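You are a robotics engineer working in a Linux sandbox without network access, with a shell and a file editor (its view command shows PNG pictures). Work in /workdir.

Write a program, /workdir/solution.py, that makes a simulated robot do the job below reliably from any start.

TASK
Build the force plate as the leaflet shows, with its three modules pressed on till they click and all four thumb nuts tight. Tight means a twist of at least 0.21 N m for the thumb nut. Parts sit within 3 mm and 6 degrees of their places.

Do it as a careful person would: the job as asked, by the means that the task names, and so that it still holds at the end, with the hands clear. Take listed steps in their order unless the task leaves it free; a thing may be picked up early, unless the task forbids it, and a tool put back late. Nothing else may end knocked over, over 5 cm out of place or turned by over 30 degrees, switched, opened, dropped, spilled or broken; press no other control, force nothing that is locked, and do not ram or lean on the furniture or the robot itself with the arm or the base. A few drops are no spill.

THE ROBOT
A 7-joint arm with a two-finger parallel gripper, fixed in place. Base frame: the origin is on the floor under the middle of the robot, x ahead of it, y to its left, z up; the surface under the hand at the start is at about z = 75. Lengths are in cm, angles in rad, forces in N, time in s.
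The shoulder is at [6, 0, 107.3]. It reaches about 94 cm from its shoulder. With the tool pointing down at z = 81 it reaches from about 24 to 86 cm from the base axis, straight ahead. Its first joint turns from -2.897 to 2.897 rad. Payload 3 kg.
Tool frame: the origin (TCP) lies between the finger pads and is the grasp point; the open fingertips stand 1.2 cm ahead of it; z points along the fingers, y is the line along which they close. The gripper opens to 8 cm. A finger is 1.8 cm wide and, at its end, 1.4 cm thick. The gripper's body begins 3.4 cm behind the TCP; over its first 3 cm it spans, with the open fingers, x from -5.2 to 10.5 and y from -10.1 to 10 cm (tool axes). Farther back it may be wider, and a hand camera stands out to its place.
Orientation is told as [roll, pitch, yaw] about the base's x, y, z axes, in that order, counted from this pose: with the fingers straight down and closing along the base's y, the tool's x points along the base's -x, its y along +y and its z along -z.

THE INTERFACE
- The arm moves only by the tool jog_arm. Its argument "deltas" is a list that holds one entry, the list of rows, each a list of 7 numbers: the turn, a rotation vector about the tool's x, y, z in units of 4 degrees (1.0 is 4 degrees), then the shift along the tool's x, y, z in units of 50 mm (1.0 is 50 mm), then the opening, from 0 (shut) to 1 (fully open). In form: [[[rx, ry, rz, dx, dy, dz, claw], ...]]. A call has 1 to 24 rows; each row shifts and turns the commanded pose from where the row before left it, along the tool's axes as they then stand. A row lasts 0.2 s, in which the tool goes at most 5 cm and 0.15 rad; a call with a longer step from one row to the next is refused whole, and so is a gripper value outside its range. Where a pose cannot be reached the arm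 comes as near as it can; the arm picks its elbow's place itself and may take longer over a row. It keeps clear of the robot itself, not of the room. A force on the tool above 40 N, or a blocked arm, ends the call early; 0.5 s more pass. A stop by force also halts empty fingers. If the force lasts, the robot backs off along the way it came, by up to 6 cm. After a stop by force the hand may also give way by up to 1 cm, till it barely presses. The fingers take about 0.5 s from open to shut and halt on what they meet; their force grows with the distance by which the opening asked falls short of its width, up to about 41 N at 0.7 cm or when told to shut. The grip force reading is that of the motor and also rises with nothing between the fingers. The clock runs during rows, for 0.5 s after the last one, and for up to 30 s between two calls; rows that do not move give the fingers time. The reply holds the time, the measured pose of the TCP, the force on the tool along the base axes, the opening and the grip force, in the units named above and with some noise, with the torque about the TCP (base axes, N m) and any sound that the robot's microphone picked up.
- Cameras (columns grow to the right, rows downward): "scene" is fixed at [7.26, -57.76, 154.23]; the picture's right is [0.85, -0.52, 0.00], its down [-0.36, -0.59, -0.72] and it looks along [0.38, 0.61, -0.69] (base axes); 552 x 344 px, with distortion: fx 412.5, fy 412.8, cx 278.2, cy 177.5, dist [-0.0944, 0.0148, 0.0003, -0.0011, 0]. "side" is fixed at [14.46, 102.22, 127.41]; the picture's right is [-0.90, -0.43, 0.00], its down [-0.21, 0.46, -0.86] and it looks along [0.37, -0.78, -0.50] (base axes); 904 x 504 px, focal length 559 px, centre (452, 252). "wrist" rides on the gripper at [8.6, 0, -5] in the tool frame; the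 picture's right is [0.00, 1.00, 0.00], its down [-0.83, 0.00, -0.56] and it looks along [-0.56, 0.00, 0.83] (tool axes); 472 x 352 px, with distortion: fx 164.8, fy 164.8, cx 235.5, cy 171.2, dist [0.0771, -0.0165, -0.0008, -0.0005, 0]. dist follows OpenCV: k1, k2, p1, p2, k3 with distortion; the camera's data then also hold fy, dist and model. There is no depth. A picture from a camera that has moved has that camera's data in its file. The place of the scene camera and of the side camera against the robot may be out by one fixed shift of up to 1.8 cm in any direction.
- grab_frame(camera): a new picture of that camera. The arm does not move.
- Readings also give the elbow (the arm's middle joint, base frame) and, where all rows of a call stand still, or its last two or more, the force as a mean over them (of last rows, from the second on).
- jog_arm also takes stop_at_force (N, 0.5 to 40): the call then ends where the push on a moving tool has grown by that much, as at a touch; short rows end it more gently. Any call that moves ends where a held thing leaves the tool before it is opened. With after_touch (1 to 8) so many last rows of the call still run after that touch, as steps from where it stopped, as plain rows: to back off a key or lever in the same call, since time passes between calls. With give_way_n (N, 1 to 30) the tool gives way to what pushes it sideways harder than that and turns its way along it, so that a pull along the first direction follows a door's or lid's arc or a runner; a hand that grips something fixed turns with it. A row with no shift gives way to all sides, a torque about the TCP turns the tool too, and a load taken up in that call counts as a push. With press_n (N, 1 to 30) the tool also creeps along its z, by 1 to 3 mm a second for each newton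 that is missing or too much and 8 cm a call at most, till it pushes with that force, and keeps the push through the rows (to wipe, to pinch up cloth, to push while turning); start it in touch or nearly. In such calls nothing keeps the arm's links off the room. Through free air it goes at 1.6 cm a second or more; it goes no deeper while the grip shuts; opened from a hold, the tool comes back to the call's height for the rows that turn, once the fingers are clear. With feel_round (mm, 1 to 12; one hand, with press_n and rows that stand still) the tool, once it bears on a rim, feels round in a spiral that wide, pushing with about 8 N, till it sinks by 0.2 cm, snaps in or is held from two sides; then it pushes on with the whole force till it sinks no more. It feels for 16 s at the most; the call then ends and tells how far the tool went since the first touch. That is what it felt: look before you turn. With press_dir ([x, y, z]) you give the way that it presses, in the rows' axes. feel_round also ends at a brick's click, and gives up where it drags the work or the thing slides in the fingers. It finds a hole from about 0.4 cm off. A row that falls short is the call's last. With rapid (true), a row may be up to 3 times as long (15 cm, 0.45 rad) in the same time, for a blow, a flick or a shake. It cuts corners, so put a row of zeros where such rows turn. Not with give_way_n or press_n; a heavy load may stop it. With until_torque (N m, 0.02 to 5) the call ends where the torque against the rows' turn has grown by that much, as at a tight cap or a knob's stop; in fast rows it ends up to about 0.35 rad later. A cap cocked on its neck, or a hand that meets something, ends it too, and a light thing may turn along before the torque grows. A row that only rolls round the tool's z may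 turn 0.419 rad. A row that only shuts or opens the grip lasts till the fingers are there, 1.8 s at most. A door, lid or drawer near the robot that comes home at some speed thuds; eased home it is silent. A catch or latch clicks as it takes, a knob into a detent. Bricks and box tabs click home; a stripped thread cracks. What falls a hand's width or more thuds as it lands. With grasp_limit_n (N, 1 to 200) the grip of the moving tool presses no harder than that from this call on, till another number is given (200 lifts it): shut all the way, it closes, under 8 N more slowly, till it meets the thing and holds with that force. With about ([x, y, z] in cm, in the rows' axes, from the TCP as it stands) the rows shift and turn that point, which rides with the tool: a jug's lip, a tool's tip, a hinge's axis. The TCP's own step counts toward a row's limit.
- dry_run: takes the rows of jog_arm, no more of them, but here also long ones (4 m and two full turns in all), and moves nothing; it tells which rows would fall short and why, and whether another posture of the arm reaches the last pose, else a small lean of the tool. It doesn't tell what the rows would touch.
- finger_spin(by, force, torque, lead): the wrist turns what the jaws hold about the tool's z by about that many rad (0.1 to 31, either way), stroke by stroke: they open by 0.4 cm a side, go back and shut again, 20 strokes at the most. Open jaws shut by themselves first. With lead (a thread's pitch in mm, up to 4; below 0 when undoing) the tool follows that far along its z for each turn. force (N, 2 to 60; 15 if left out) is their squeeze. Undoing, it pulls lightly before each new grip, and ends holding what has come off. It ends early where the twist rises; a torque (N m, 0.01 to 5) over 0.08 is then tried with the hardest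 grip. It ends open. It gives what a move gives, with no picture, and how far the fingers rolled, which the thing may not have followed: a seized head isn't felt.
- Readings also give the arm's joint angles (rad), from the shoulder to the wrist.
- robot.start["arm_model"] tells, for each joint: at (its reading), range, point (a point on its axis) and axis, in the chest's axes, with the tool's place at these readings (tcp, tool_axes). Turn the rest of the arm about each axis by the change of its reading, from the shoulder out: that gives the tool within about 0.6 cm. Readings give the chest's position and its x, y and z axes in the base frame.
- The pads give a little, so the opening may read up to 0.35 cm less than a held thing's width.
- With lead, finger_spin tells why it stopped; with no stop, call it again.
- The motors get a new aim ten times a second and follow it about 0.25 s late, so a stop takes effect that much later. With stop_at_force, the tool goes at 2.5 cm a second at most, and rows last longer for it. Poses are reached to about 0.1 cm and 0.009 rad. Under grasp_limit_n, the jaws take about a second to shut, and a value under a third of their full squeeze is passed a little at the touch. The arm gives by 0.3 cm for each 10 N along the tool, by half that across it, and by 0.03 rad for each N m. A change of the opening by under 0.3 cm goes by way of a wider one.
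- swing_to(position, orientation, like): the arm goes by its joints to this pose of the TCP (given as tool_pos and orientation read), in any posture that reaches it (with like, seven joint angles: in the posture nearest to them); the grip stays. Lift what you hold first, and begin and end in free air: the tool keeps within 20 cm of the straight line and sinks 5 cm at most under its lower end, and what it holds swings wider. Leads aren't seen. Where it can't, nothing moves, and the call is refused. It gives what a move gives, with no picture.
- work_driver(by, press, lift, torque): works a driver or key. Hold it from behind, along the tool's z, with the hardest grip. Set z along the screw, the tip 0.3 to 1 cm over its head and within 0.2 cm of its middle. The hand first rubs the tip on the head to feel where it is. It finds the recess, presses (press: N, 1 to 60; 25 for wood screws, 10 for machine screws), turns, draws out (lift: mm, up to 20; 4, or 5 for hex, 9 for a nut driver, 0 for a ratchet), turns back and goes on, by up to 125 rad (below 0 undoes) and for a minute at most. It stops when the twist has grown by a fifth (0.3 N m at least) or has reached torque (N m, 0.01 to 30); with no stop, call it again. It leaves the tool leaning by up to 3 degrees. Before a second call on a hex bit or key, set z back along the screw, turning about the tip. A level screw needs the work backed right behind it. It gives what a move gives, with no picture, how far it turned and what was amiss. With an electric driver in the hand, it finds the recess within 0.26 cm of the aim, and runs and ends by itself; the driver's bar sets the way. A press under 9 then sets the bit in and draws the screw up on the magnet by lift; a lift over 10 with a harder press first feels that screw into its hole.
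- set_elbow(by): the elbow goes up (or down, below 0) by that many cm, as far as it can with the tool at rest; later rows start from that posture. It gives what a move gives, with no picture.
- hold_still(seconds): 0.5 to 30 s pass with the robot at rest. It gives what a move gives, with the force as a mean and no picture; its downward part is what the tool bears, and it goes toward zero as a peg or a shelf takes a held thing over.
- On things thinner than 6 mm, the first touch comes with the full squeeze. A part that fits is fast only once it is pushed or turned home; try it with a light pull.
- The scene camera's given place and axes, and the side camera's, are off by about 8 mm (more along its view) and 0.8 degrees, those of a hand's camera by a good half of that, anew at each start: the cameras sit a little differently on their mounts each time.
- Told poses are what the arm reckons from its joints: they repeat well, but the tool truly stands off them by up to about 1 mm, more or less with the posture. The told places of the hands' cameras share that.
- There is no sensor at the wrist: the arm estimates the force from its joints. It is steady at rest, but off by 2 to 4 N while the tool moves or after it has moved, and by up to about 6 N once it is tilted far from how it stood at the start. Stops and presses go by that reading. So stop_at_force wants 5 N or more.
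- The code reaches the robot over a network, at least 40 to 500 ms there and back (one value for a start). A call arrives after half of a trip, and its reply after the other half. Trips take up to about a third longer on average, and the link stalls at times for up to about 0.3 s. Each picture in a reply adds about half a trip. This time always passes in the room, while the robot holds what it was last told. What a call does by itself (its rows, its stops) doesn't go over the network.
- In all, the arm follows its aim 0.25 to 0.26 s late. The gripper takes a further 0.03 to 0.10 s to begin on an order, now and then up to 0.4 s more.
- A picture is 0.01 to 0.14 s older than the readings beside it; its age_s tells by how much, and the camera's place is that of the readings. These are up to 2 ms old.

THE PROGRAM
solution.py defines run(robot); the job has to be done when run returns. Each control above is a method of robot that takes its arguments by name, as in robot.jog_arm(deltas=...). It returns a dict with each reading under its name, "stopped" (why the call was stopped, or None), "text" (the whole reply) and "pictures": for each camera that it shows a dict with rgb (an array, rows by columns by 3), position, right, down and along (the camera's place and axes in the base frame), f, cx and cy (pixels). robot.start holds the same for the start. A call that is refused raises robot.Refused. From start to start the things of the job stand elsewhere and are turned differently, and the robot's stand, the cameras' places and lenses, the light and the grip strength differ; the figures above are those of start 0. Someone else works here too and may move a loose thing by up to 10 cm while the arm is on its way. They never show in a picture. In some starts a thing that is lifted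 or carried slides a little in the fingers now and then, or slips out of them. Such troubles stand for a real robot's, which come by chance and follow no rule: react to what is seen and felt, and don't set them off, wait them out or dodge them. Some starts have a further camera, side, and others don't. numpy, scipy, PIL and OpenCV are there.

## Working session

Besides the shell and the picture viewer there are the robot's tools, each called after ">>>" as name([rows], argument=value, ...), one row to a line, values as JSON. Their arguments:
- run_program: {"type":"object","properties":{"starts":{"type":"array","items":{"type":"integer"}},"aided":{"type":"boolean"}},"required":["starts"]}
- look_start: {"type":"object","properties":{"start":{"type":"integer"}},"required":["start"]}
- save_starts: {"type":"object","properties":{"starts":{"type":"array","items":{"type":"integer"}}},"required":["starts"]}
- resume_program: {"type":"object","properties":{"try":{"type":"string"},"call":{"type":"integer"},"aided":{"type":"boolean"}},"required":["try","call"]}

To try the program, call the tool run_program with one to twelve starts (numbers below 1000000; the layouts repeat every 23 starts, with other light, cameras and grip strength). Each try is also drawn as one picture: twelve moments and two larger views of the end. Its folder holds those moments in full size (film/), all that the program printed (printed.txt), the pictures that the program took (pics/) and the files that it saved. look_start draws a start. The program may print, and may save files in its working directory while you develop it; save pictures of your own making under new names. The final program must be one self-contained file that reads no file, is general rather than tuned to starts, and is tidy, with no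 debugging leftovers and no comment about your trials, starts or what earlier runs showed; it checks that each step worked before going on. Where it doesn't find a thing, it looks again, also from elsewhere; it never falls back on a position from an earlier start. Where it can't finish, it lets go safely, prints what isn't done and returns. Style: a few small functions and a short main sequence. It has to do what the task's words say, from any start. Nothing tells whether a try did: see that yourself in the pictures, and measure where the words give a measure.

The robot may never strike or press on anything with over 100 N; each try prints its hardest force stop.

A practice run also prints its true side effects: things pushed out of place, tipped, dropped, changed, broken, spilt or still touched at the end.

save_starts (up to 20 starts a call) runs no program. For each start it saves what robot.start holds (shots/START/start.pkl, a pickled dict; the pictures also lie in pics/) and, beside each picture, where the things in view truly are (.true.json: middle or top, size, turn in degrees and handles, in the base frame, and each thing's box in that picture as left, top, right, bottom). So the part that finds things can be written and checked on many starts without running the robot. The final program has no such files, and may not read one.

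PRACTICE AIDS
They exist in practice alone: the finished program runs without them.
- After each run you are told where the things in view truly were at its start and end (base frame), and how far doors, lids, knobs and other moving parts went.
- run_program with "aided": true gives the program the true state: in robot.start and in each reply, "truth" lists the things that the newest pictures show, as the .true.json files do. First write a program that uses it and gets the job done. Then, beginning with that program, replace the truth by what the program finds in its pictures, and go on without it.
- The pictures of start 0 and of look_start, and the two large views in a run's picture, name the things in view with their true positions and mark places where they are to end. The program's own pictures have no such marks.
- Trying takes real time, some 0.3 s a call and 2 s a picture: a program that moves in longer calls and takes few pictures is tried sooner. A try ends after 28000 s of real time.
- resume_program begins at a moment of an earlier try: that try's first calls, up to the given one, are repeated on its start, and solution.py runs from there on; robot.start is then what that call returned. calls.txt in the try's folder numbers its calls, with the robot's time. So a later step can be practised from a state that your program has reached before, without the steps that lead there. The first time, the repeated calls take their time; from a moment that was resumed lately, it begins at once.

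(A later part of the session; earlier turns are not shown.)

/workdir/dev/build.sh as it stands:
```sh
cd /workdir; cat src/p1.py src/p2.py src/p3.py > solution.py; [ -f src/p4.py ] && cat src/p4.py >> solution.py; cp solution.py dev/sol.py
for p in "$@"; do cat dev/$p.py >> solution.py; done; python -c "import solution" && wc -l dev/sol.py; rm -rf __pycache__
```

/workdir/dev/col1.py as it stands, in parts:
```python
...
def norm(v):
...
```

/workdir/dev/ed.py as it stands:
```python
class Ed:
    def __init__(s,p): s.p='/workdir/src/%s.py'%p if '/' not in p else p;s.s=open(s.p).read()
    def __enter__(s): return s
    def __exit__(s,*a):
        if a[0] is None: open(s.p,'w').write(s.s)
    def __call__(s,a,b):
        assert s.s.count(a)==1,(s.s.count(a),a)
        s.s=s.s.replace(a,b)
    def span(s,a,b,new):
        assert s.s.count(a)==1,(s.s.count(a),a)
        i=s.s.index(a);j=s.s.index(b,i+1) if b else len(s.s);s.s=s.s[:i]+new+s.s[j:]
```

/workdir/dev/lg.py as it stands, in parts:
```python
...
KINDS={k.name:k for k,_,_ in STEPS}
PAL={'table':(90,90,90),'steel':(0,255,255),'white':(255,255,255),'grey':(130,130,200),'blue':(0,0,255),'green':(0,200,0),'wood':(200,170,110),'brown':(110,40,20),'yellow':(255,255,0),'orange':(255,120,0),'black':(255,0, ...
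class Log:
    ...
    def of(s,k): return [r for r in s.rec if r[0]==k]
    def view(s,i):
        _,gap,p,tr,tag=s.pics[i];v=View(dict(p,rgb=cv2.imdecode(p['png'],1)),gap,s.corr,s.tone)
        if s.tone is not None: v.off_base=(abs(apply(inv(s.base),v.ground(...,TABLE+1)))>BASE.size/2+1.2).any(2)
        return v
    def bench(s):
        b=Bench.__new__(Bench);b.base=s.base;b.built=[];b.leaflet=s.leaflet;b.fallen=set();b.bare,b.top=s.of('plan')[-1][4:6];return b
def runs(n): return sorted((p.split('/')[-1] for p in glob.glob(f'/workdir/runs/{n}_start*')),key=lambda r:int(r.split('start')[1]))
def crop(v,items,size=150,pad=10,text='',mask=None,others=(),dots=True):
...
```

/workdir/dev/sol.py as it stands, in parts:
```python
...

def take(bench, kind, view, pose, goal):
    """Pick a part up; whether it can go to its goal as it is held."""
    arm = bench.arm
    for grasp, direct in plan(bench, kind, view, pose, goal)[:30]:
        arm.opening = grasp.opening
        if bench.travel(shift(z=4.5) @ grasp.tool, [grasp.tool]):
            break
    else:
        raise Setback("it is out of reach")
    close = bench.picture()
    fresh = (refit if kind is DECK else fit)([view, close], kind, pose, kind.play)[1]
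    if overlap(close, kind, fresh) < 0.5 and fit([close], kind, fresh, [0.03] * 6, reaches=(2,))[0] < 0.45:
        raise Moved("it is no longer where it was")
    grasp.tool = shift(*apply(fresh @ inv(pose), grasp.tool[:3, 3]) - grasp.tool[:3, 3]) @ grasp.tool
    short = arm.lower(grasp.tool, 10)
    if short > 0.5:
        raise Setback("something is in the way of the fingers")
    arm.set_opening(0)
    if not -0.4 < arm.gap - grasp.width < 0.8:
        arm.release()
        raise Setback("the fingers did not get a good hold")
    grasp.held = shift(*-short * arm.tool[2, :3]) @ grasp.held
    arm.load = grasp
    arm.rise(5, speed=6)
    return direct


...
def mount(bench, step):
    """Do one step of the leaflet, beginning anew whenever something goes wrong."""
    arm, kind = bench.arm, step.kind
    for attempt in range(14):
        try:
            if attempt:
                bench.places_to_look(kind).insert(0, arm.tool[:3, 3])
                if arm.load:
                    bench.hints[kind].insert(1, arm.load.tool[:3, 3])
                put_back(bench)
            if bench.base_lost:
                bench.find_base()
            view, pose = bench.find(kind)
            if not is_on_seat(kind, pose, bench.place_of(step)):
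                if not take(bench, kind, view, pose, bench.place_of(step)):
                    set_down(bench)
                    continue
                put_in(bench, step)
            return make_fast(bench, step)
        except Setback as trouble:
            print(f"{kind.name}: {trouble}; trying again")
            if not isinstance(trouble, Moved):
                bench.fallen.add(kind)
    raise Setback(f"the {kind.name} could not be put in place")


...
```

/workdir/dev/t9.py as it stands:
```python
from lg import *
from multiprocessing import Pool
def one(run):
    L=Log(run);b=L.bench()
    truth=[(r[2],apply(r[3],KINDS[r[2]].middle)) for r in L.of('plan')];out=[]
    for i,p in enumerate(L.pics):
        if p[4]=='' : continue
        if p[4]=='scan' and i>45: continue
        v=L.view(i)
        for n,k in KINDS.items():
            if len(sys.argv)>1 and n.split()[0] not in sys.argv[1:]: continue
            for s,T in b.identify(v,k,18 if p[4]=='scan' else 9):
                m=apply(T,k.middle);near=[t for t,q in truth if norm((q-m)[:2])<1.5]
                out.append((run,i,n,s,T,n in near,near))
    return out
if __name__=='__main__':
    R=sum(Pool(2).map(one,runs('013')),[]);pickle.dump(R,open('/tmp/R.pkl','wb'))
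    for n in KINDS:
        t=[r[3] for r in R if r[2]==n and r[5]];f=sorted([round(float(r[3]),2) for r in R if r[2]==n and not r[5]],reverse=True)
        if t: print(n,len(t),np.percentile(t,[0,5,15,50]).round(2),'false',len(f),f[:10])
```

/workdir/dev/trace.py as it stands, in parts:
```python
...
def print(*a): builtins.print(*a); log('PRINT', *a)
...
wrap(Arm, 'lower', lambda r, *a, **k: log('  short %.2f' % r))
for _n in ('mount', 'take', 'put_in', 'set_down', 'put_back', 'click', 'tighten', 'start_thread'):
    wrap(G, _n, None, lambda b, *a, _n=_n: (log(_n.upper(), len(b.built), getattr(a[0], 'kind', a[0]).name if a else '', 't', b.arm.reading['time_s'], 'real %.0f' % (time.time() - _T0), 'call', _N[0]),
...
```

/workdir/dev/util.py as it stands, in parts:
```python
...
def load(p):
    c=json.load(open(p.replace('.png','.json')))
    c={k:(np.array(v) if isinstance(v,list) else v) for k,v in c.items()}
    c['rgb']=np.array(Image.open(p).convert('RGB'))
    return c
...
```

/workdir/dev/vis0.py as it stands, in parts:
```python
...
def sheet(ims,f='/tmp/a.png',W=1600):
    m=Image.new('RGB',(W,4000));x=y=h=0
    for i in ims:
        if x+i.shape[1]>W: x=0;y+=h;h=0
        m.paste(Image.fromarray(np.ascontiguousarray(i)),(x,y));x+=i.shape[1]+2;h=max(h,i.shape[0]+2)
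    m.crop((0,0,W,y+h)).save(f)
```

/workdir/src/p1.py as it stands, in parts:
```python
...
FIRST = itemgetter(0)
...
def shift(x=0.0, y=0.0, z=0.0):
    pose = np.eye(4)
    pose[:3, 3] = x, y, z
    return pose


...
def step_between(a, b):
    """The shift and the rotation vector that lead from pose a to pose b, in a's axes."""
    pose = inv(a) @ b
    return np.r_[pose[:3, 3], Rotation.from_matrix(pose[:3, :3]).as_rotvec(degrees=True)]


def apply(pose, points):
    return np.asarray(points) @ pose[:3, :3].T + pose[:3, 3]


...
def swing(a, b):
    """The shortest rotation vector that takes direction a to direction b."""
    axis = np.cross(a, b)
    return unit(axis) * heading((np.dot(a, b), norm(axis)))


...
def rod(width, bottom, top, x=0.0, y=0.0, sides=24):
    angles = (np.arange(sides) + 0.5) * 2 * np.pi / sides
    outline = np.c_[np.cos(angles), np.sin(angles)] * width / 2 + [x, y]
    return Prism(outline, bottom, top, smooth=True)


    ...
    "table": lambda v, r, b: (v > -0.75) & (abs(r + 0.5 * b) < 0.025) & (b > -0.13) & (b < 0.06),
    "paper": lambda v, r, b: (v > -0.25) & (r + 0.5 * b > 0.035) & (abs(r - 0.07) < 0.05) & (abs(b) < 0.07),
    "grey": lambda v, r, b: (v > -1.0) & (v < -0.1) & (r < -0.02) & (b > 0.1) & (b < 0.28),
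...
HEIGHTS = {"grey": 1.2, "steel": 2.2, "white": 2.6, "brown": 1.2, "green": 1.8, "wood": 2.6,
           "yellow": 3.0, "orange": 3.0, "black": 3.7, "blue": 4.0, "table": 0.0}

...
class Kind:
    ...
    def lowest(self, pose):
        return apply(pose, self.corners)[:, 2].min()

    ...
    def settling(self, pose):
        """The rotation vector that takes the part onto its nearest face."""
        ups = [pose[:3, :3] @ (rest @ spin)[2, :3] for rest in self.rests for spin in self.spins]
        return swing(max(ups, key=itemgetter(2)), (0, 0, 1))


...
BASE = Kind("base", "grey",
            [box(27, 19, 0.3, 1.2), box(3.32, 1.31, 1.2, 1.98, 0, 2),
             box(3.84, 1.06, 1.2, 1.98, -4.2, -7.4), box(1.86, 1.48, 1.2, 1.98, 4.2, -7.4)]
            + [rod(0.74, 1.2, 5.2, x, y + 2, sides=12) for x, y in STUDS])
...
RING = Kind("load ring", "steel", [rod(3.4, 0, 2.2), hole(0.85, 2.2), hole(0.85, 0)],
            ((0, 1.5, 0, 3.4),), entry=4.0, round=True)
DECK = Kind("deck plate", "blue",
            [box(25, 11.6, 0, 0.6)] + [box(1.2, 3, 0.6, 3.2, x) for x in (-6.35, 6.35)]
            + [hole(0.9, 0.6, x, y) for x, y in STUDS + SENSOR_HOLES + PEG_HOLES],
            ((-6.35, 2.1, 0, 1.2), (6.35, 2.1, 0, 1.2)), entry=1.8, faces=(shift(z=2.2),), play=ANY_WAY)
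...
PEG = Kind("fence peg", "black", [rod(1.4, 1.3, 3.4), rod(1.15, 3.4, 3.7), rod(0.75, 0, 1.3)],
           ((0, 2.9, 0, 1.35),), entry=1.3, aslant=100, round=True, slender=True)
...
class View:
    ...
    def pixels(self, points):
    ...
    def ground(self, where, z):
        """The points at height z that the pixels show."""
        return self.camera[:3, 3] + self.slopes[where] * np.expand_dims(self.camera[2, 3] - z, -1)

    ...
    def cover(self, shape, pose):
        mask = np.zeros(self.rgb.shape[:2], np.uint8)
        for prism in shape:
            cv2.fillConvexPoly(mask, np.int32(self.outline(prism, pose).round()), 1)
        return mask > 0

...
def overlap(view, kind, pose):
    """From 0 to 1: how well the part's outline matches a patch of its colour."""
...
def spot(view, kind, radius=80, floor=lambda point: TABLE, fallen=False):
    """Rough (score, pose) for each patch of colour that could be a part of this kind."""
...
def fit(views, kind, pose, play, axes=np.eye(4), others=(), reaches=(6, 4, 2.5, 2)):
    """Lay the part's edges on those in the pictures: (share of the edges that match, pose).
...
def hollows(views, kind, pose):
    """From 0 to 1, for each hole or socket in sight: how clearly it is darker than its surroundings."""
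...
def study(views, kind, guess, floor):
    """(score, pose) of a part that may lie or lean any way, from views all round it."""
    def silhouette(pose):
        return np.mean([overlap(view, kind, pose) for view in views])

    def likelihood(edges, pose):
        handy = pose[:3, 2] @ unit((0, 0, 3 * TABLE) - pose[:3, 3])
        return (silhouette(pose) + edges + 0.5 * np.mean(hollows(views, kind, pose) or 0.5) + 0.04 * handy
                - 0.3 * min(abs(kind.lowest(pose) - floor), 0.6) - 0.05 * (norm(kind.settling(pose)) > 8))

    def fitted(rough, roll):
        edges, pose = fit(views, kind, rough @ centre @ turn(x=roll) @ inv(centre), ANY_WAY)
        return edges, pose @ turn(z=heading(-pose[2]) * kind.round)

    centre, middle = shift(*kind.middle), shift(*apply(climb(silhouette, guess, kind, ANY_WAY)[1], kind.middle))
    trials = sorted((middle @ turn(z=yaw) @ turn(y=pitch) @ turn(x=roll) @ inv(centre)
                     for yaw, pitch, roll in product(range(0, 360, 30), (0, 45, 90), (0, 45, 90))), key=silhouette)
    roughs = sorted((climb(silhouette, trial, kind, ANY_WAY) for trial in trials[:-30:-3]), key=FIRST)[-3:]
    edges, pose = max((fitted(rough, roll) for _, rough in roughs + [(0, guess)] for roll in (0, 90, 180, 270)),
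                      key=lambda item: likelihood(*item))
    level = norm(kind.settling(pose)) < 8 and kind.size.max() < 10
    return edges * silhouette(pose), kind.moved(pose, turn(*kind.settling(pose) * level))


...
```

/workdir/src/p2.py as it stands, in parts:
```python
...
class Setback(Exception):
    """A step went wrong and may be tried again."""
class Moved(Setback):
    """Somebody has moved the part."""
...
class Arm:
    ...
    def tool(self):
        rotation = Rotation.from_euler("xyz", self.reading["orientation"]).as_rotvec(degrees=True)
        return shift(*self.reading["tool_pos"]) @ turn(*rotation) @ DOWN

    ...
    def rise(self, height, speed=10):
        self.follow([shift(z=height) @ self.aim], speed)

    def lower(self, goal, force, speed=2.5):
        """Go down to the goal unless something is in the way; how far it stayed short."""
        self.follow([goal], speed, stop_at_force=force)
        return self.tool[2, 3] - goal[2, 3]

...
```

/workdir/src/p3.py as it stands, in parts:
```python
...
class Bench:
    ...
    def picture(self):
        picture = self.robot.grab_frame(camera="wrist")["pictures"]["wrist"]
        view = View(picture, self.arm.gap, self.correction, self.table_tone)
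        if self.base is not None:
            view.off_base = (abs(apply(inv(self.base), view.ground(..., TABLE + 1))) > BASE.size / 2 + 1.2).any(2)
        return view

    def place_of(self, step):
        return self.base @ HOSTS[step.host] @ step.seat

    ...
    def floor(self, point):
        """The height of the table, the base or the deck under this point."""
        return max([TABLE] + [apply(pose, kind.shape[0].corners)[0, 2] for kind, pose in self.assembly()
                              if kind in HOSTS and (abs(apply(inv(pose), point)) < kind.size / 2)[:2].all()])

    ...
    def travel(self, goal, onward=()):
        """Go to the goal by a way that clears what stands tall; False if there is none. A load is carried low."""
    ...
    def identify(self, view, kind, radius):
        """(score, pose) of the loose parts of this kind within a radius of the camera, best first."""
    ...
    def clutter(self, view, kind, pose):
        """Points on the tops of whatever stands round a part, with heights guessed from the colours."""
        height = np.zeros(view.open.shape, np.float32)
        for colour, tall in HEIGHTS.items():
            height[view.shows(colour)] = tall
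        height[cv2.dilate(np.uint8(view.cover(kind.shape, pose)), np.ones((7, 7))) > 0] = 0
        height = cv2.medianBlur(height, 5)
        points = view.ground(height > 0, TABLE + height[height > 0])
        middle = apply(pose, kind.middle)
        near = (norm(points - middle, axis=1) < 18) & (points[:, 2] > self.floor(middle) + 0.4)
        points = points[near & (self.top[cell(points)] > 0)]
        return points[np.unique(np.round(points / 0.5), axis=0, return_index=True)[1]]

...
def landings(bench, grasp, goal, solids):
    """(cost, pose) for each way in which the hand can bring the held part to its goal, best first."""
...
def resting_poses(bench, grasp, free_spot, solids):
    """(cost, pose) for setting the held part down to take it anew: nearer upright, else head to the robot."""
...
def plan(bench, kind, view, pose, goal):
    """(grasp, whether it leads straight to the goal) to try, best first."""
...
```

```bash
cd /workdir/dev; python - <<'E'
from ed import Ed
with Ed('p3') as e:
    e('''            rests = [] if kind is DECK else resting_poses(bench, grasp, free_spot, solids)
            known[key] = (True, landings(bench, grasp, goal, solids)), (False, rests)
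''','''            seats = landings(bench, grasp, goal, solids)
            detour = kind is not DECK and DETOUR < min([best - grasp.cost + 3, *map(FIRST, seats)])
            known[key] = (True, seats), (False, resting_poses(bench, grasp, free_spot, solids) if detour else [])
''')
    e("cost + 8 + 0.3 * topple","cost + DETOUR + 0.3 * topple")
    e('''        key = grasp.width,''','''        if grasp.cost > best + 3:
            continue
        key = grasp.width,''')
with Ed('p2') as e:
    e('''BARRED = 1000 ''','''DETOUR = 8                      # the cost of setting a part down to take it anew
BARRED = 1000 ''')
E
bash build.sh trace; cat > t19.py <<'E'
from lg import *
ims=[]
for a in sys.argv[2:]:
    st,i=a.split('/');L=Log(sys.argv[1]+'_start'+st);b=L.bench();r=[r for r in L.of('plan') if r[1]==int(i)][0];b.bare,b.top=r[4:6];k=KINDS[r[2]];v=L.view(r[1]);c=b.clutter(v,k,r[3])
    ims.append(crop(v,[(k,r[3])],size=260,pad=38,dots=False,text=a))
    for u,z in zip(v.pixels(c),c[:,2]-75):
        col=[n for n,h in HEIGHTS.items() if abs(h-z)<.01][0]
        v.rgb[int(u[1]+.5),int(u[0]+.5)]=PAL[col]
    ims.append(crop(v,[(k,r[3])],size=260,pad=38,dots=False))
sheet(ims)
E
rm -f /tmp/a.png; OMP_NUM_THREADS=1 python t19.py 013 25/158 26/45 32/71 34/26 34/27 34/46 35/28 26/44 34/54 26/26 28/40 35/26
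```

```text
1416 dev/sol.py
```

View /tmp/a.png

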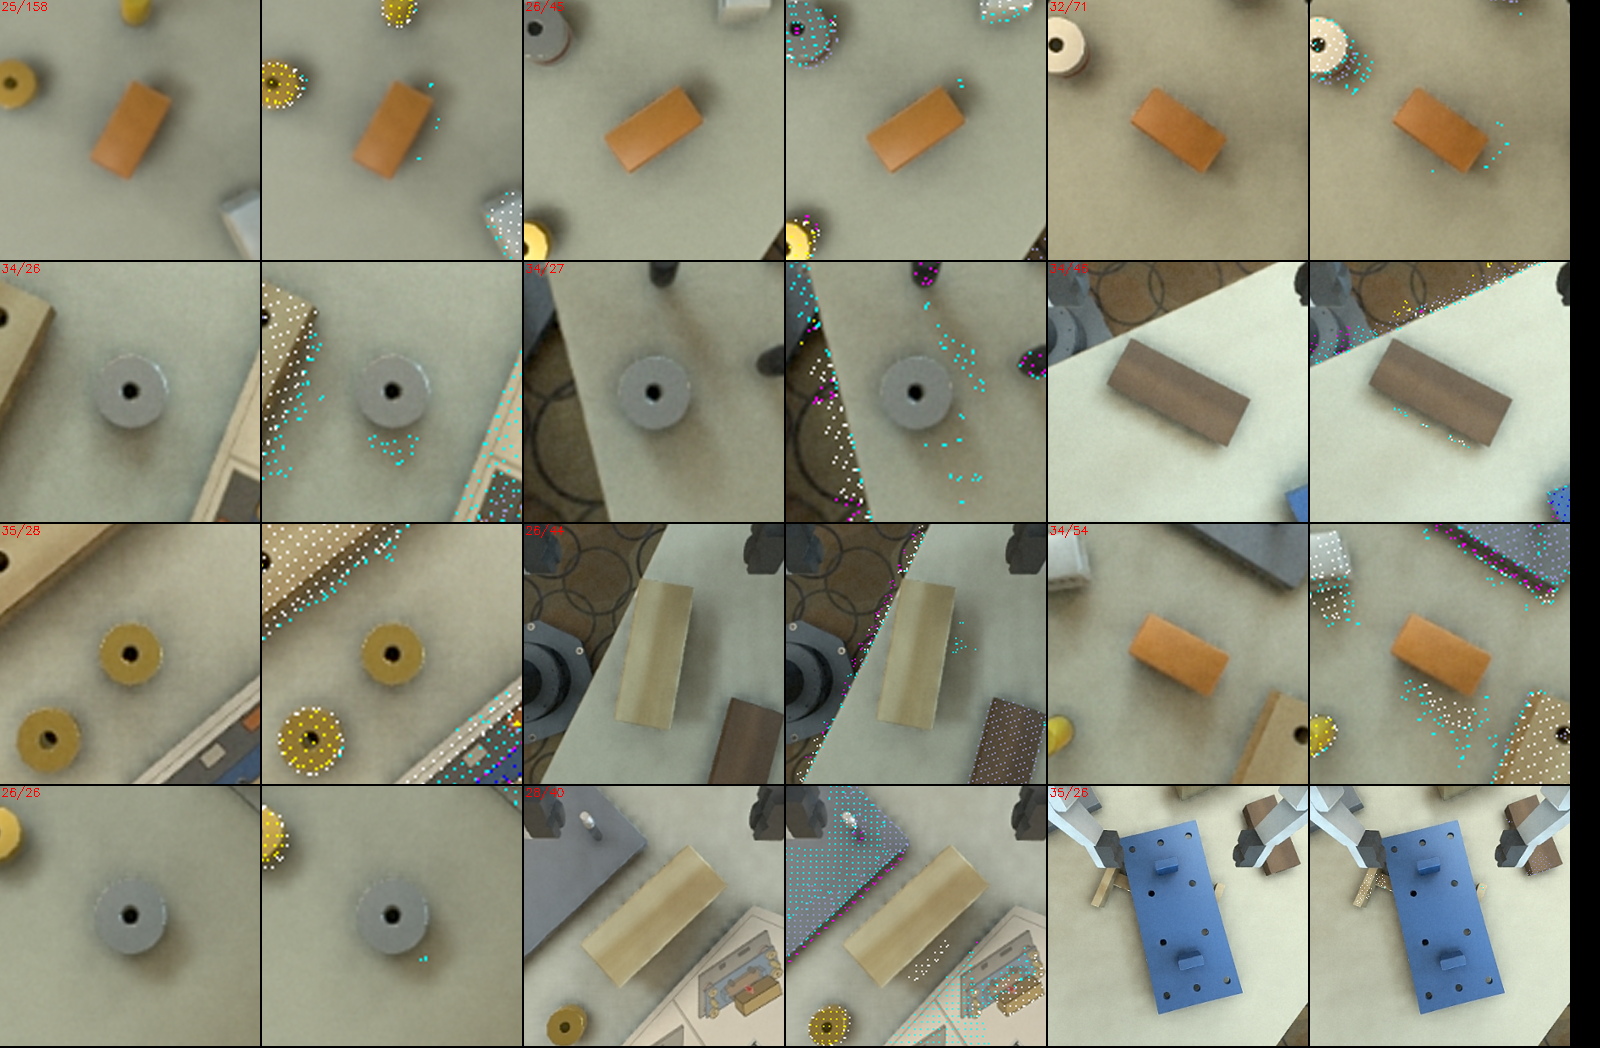

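```bash
cd /workdir/dev; cat > t20.py <<'E'
from lg import *
for run in runs('013'):
    L=Log(run);o=[]
    for i in range(0,len(L.pics),2):
        v=L.view(i)
        if norm((v.camera-L.base)[:2,3])<22:
            f=spot(v,BASE)
            if f and f[0][0]>.75: o.append((i,(f[0][1]-L.base)[:2,3].round(0).astype(int).tolist()))
    print(run,o[:3],o[-2:])
E
OMP_NUM_THREADS=1 timeout 500 python t20.py; grep -n "SURVEY" ../runs/013_start28/out.txt
```

```text
013_start24 [(8, [0, 0]), (10, [0, 0]), (12, [-1, -1])] [(92, [0, 0]), (94, [0, 0])]
013_start25 [(0, [0, 0]), (8, [0, 0]), (10, [0, 0])] [(122, [0, 0]), (152, [0, 0])]
013_start26 [(8, [0, 0]), (10, [0, 0]), (16, [0, 0])] [(16, [0, 0]), (40, [0, 0])]
013_start27 [(8, [0, 0]), (10, [0, 0]), (12, [0, 0])] [(38, [0, 0]), (42, [-1, 2])]
013_start28 [(8, [0, 0]), (10, [0, 0]), (12, [0, 0])] [(46, [0, 0]), (52, [0, 0])]
013_start30 [(8, [0, 0]), (10, [0, 0]), (12, [0, 0])] [(44, [0, 0]), (48, [5, 0])]
013_start32 [(8, [0, 0]), (10, [0, 0]), (16, [0, 0])] [(48, [1, 0]), (60, [0, 0])]
013_start33 [(8, [0, 0]), (10, [0, 0]), (16, [0, 0])] [(46, [0, 0]), (52, [0, 0])]
013_start34 [(2, [0, 0]), (8, [0, 0]), (10, [0, 0])] [(14, [0, 0]), (40, [0, 0])]
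013_start35 [(6, [0, 0]), (8, [0, 0]), (14, [0, 0])] [(14, [0, 0]), (18, [2, 6])]
013_start39 [(8, [0, 0]), (14, [0, 0]), (30, [7, -1])] [(76, [0, 2]), (84, [0, 0])]
013_start40 [(8, [0, 0]), (10, [0, 0]), (16, [0, 0])] [(10, [0, 0]), (16, [0, 0])]
37:SURVEY [50.23, 49.73, 75.0] [0.0, 0.0, -44.9] [-0.05  0.32 -0.22  0.21 -0.01 -0.64] [ 5.1378345   0.01069832 -0.15495181]
```

```bash
cd /workdir/dev; python - <<'E'
from ed import Ed
with Ed('p1') as e:
    e('''{"grey": 1.2, "steel": 2.2, "white": 2.6,''','''{"steel": 2.2, "white": 2.6, "grey": 1.2,''')
with Ed('p3') as e:
    e('''        height[cv2.dilate(np.uint8(view.cover(kind.shape, pose)), np.ones((7, 7))) > 0] = 0
        height = cv2.medianBlur(height, 5)
''','''        others = ~grown(view.cover(kind.shape, pose), 3)
        sharp = cv2.morphologyEx(np.dstack(view.tones), cv2.MORPH_GRADIENT, np.ones((3, 3))).sum(2) > 0.2
        height = cv2.medianBlur(height * others * grown(sharp & ~grown(~others, 1), 5), 5)
''')
    e('''with heights guessed from the colours."""''','''with heights guessed from the colours.

        Only what lies near a sharp edge counts, for shadows have none.
        """''')
with Ed('p1') as e:
    e('''class View:''','''def grown(mask, pixels):
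    return cv2.dilate(np.uint8(mask), np.ones((2 * pixels + 1,) * 2)) > 0


class View:''')
    e("sheet & cv2.dilate(np.uint8(ink), np.ones((17, 17)))","sheet & grown(ink, 8)")
E
bash build.sh trace; rm -f /tmp/a.png; OMP_NUM_THREADS=1 python t19.py 013 25/158 26/45 32/71 34/26 34/27 34/46 35/28 26/44 34/54 26/26 28/40 40/35
```

```text
1424 dev/sol.py
```

View /tmp/a.png

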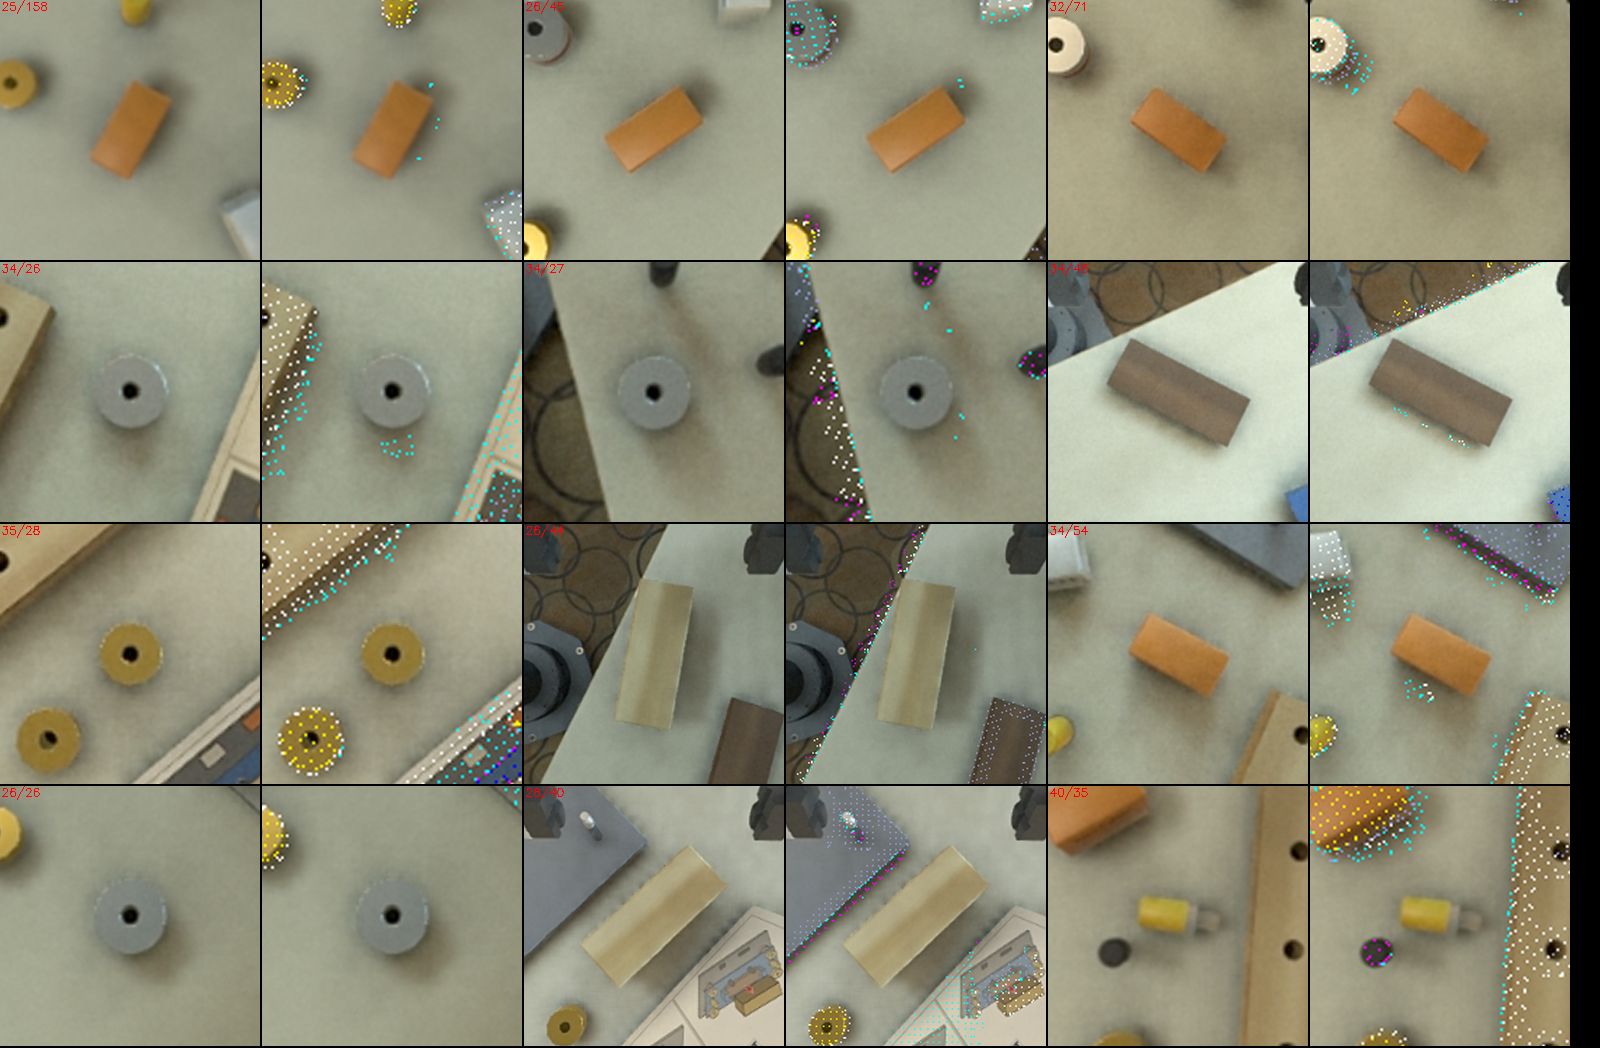

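```bash
cd /workdir/dev; python - <<'E'
from ed import Ed
with Ed('p1') as e:
    e('''    "paper": lambda''','''    "shade": lambda v, r, b: (v > -0.9) & (v < -0.1) & (abs(r + 0.5 * b) < 0.08) & (b > -0.19) & (b < 0.01),
    "paper": lambda''')
    e('''"blue": 4.0, "table": 0.0}''','''"blue": 4.0, "table": 0.0, "shade": 0.0}''')
with Ed('p3') as e:
    e.span('''        others = ~grown(view.cover''','''        points = view.ground(height''','''        height = cv2.medianBlur(height * ~grown(view.cover(kind.shape, pose), 3), 5)
''')
    e('''with heights guessed from the colours.

        Only what lies near a sharp edge counts, for shadows have none.
        """''','''with heights guessed from the colours."""''')
E
bash build.sh trace; rm -f /tmp/a.png; OMP_NUM_THREADS=1 python t19.py 013 25/158 26/45 32/71 34/26 34/27 34/46 35/28 26/44 34/54 26/26 28/40 40/35; OMP_NUM_THREADS=1 timeout 500 python t9.py load thumb fence radio vibration
```

```text
1420 dev/sol.py
load ring 249 [0.03 0.6  0.74 0.8 ] false 413 [0.87, 0.86, 0.84, 0.84, 0.83, 0.83, 0.82, 0.82, 0.82, 0.82]
thumb nut 214 [0.18 0.69 0.71 0.75] false 93 [0.11, 0.07, 0.07, 0.07, 0.07, 0.06, 0.06, 0.06, 0.06, 0.06]
vibration sensor 114 [0.07 0.62 0.68 0.75] false 273 [0.39, 0.39, 0.37, 0.37, 0.36, 0.35, 0.35, 0.35, 0.34, 0.34]
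fence peg 232 [0.   0.22 0.26 0.61] false 505 [0.68, 0.67, 0.66, 0.64, 0.63, 0.63, 0.55, 0.47, 0.43, 0.42]
radio module 70 [0.19 0.26 0.45 0.76] false 248 [0.27, 0.25, 0.22, 0.2, 0.19, 0.18, 0.18, 0.18, 0.18, 0.18]
```

View /tmp/a.png

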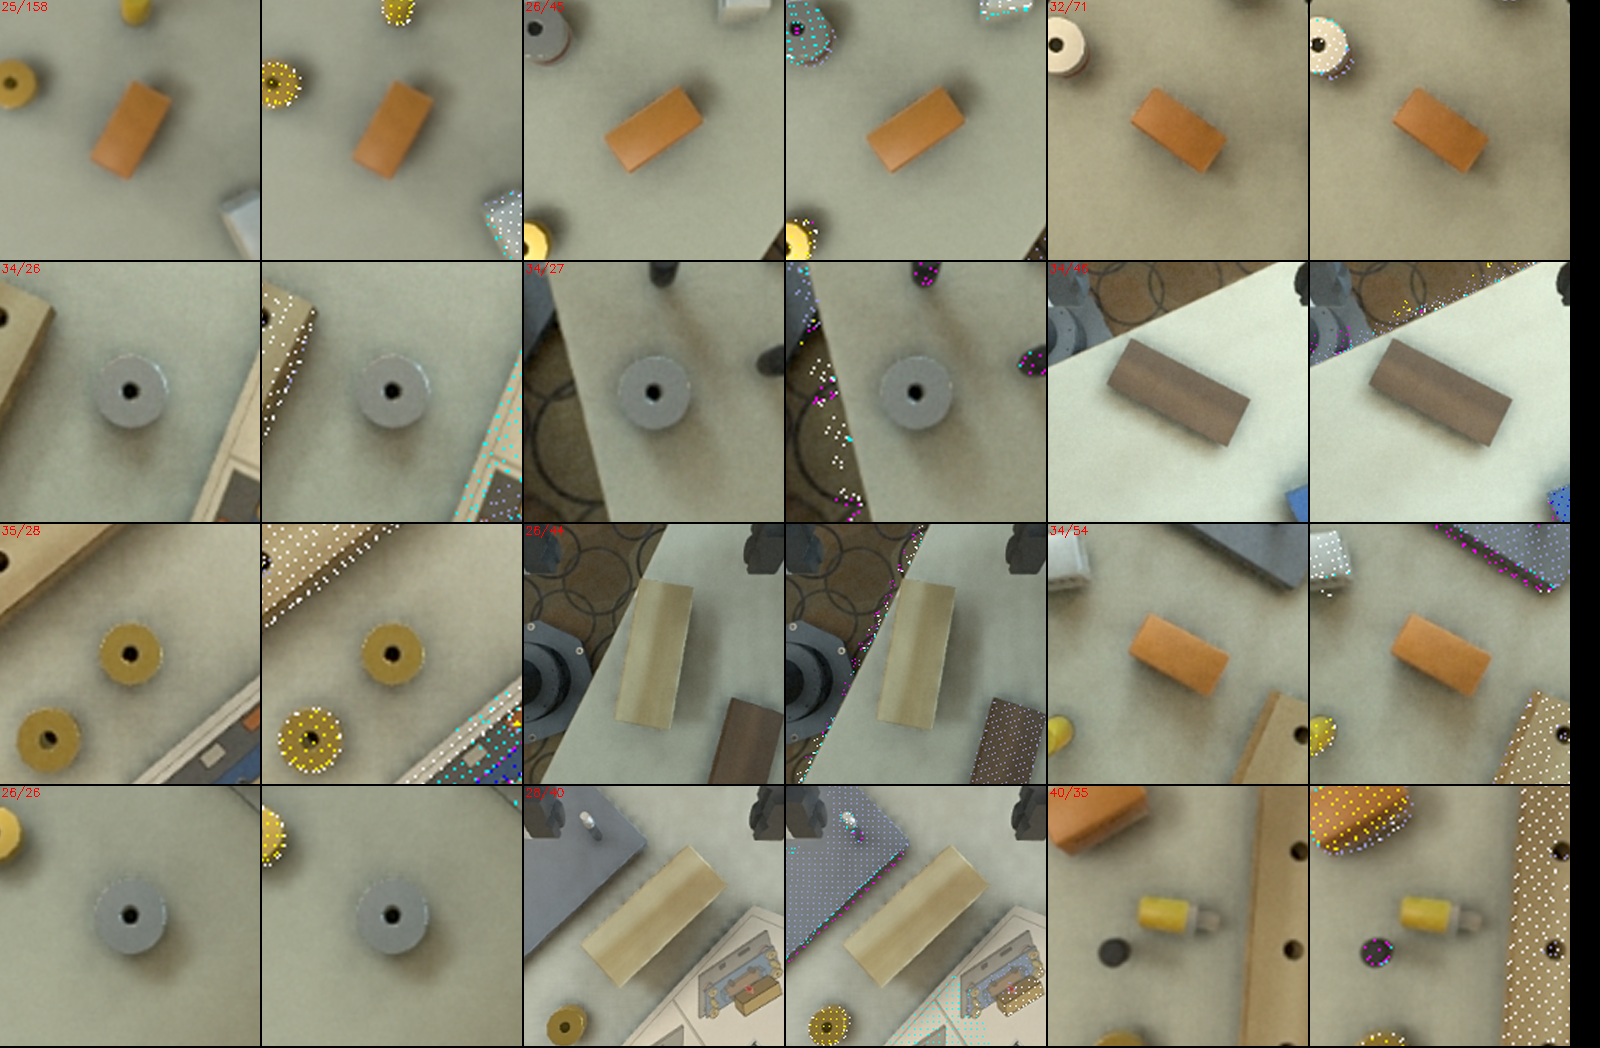

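```bash
cd /workdir/dev; python - <<'E'
from ed import Ed
with Ed('p1') as e:
    e("(v < -0.1) & (abs(r + 0.5 * b) < 0.08) & (b > -0.19)","(v < -0.17) & (abs(r + 0.5 * b) < 0.08) & (b > 0.2 * v - 0.08)")
    e("[rod(1.4, 1.3, 3.4), rod(1.15, 3.4, 3.7), rod(0.75, 0, 1.3)]","[rod(1.38, 1.3, 3.62), rod(0.75, 0, 1.3)]")
E
bash build.sh trace; OMP_NUM_THREADS=1 timeout 500 python t9.py load fence; cat > t10.py <<'E'
from lg import *
R=pickle.load(open('/tmp/R.pkl','rb'));ims=[];Ls={}
for n in {r[2] for r in R}:
  for rs in (sorted([r for r in R if r[2]==n and not r[5]],key=lambda r:-r[3])[:30:2],sorted([r for r in R if r[2]==n and r[5]],key=lambda r:r[3])[:10:2]):
    for run,i,n,s,T,ok,near in rs:
        L=Ls.setdefault(run,None) or Log(run);Ls[run]=L
        ims.append(crop(L.view(i),[(KINDS[n],T)],text='%s/%d %.2f %s'%(run[9:],i,s,'T' if ok else 'F'),pad=16))
sheet(ims)
E
rm -f /tmp/a.png; OMP_NUM_THREADS=1 python t10.py
```

```text
1420 dev/sol.py
load ring 249 [0.03 0.6  0.74 0.8 ] false 413 [0.87, 0.86, 0.84, 0.84, 0.83, 0.83, 0.82, 0.82, 0.82, 0.82]
fence peg 234 [0.09 0.41 0.52 0.59] false 521 [0.64, 0.62, 0.6, 0.59, 0.59, 0.57, 0.57, 0.54, 0.54, 0.5]
```

View /tmp/a.png

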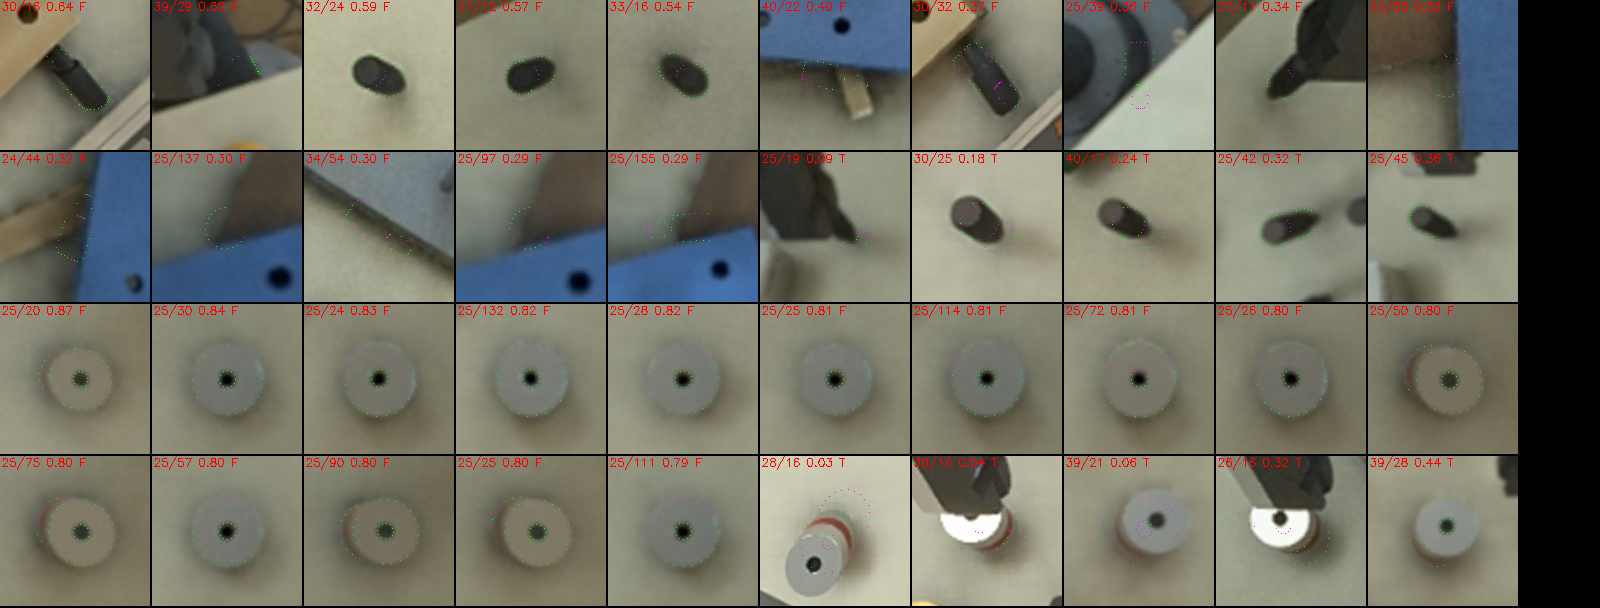

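```bash
cd /workdir/dev; python - <<'E'
from ed import Ed
with Ed('p1') as e:
    e('''((v < (0.62 * cv2.erode(v, np.ones((15, 15)))).clip(None, -0.85))
                              & (abs(r) < 0.14) & (abs(b - 0.05) < 0.22)),''','''((v < -0.85) & (abs(r) < 0.14) & (abs(b - 0.05) < 0.22)
                              & ((b > 0.02) | (v < 0.62 * cv2.erode(v, np.ones((15, 15)))))),''')
E
bash build.sh trace short; cat > t21.py <<'E'
from lg import *
L=Log('016_start40');b=L.bench()
for i in range(105,len(L.pics)):
    v=L.view(i)
    if norm(v.camera[:2,3]-(64,15))<15: print(i,[(round(s,2),apply(T,PEG.middle).round(1).tolist()) for s,T in b.identify(v,PEG,20) if norm(T[:2,3]-(64,15))<6][:2])
L=Log('016_start46');b=L.bench();print([(round(s,2),T[:3,3].round(1)) for s,T in b.identify(L.view(42),RING,18)][:2])
L=Log('016_start35');r=[r for r in L.of('plan') if r[2]=='deck plate'][0];V=[L.view(r[1]),L.view(r[1]+1)]
for f in (fit,refit): s,T=f(V,DECK,r[3],DECK.play);print(s,step_between(r[3],T).round(2),apply(T,(0,0,1.6)).round(1))
print([t['centre'] for t in L.pics[r[1]][3] or [] if t['name']=='deck plate'] if isinstance(L.pics[r[1]][3],list) else str(L.pics[r[1]][3])[:300])
L=Log('016_start29');b=L.bench()
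for r in L.of('plan'):
    k=KINDS[r[2]];V=[L.view(r[1]),L.view(r[1]+1)];t=time.time();s,T=study(V,k,r[3],b.floor(r[3][:3,3]));print(r[1],k.name,round(s,2),T[2].round(2),'%.1fs'%(time.time()-t))
E
OMP_NUM_THREADS=1 python t21.py & OMP_NUM_THREADS=1 timeout 500 python t9.py fence; wait
```

```text
1420 dev/sol.py
105 [(np.float64(0.41), [65.1, 14.3, 77.5])]
106 [(np.float64(0.31), [64.1, 15.4, 75.7])]
107 [(np.float64(0.4), [64.1, 15.0, 75.7])]
109 [(np.float64(0.38), [64.2, 15.3, 75.7])]
110 [(np.float64(0.42), [65.1, 14.4, 77.5])]
118 [(np.float64(0.33), [64.1, 15.2, 75.7])]
126 [(np.float64(0.51), [64.1, 15.0, 75.7])]
127 [(np.float64(0.44), [65.0, 14.5, 77.5])]
128 [(np.float64(0.42), [64.2, 14.9, 75.7])]
133 []
142 [(np.float64(0.43), [64.1, 15.1, 77.5])]
143 [(np.float64(0.54), [64.3, 14.6, 75.7])]
148 [(np.float64(0.42), [63.8, 15.2, 75.7])]
149 [(np.float64(0.52), [64.6, 14.7, 75.7])]
150 [(np.float64(0.3), [65.1, 14.7, 77.5])]
[(np.float64(0.85), array([64. , 36.2, 75. ])), (np.float64(0.03), array([63.7, 26.5, 76.2]))]
0.41589403973509936 [-0.32  0.08 -0.09 -0.78 -2.52 -1.32] [65.4 68.1 78.2]
0.9439490445859873 [-0.88  0.08 -0.14 -1.17 -6.83 -1.62] [65.  67.5 78.3]
None
25 amplifier module 0.79 [-0.    0.    1.   74.93] 2.0s
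30 load ring 0.75 [-0.   -0.    1.   75.02] 2.3s
35 load ring 0.75 [-0.    0.    1.   75.07] 1.9s
40 load ring 0.73 [-0.   -0.    1.   75.05] 1.7s
45 load ring 0.77 [-0.   -0.    1.   74.98] 1.7s
50 deck plate 0.8 [-4.000e-02  7.000e-02  1.000e+00  7.604e+01] 4.3s
57 deck plate 0.92 [ 3.000e-02  0.000e+00 -1.000e+00  7.938e+01] 5.6s
62 thumb nut 0.75 [-0.   -0.    1.   75.07] 2.4s
68 thumb nut 0.78 [-0.    0.    1.   75.03] 2.9s
74 thumb nut 0.75 [-0.    0.    1.   75.12] 2.7s
77 thumb nut 0.75 [-0.   -0.    1.   75.07] 2.6s
84 thumb nut 0.77 [-0.   -0.    1.   75.16] 2.4s
93 thumb nut 0.72 [-0.    0.   -1.   77.83] 2.2s
95 thumb nut 0.68 [-0.   0.   1.  75.7] 2.2s
fence peg 233 [0.09 0.5  0.53 0.6 ] false 518 [0.64, 0.62, 0.59, 0.59, 0.59, 0.57, 0.55, 0.54, 0.43, 0.41]
```

```bash
cd /workdir/dev; python - <<'E'
from ed import Ed
with Ed('p1') as e:
    e('''        return (silhouette(pose) + edges + 0.5 * np.mean(hollows(views, kind, pose) or 0.5) + 0.04 * handy
                - 0.3 * min(abs(kind.lowest(pose) - floor), 0.6) - 0.05 * (norm(kind.settling(pose)) > 8))
''','''        odd = np.interp(kind.lowest(pose) - floor, (-0.6, 0, 0.6), (10, 0, 5)) + (norm(kind.settling(pose)) > 8)
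        return silhouette(pose) + edges + 0.5 * np.mean(hollows(views, kind, pose) or 0.5) + 0.04 * (handy - odd)
''')
    e('''    edges, pose = max((fitted(rough, roll) for _, rough in roughs + [(0, guess)] for roll in (0, 90, 180, 270)),''','''    rolls = (0,) if kind is DECK else (0, 90, 180, 270)
    edges, pose = max((fitted(rough, roll) for _, rough in roughs + [(0, guess)] for roll in rolls),''')
with Ed('p4') as e:
    e.span('def take(','''    short = arm.lower(grasp.tool, 10)''','''def approach(bench, kind, view, pose, goal):
    """Bring the open hand over a part and look again: (grasp, whether it leads straight to the goal)."""
    for _ in range(2):
        for grasp, direct in plan(bench, kind, view, pose, goal)[:30]:
            bench.arm.opening = grasp.opening
            if bench.travel(shift(z=4.5) @ grasp.tool, [grasp.tool]):
                break
        else:
            raise Setback("it is out of reach")
        close = bench.picture()
        former, pose = pose, (refit if kind is DECK else fit)([view, close], kind, pose, kind.play)[1]
        if overlap(close, kind, pose) < 0.5 and fit([close], kind, pose, [0.03] * 6, reaches=(2,))[0] < 0.45:
            raise Moved("it is no longer where it was")
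        if norm(swing(former[:3, 2], pose[:3, 2])) < 4:
            break
    grasp.tool[:3, 3] = apply(pose @ inv(former), grasp.tool[:3, 3])
    return grasp, direct


def take(arm, grasp):
''')
    e('''    arm.rise(5, speed=6)
    return direct
''','''    arm.rise(5, speed=6)
''')
    e('''                if not take(bench, kind, view, pose, bench.place_of(step)):
''','''                grasp, direct = approach(bench, kind, view, pose, bench.place_of(step))
                take(arm, grasp)
                if not direct:
''')
with Ed('/workdir/dev/trace.py') as e:
    e("'mount', 'take'","'mount', 'approach'")
E
bash build.sh trace
```

```text
1428 dev/sol.py
```

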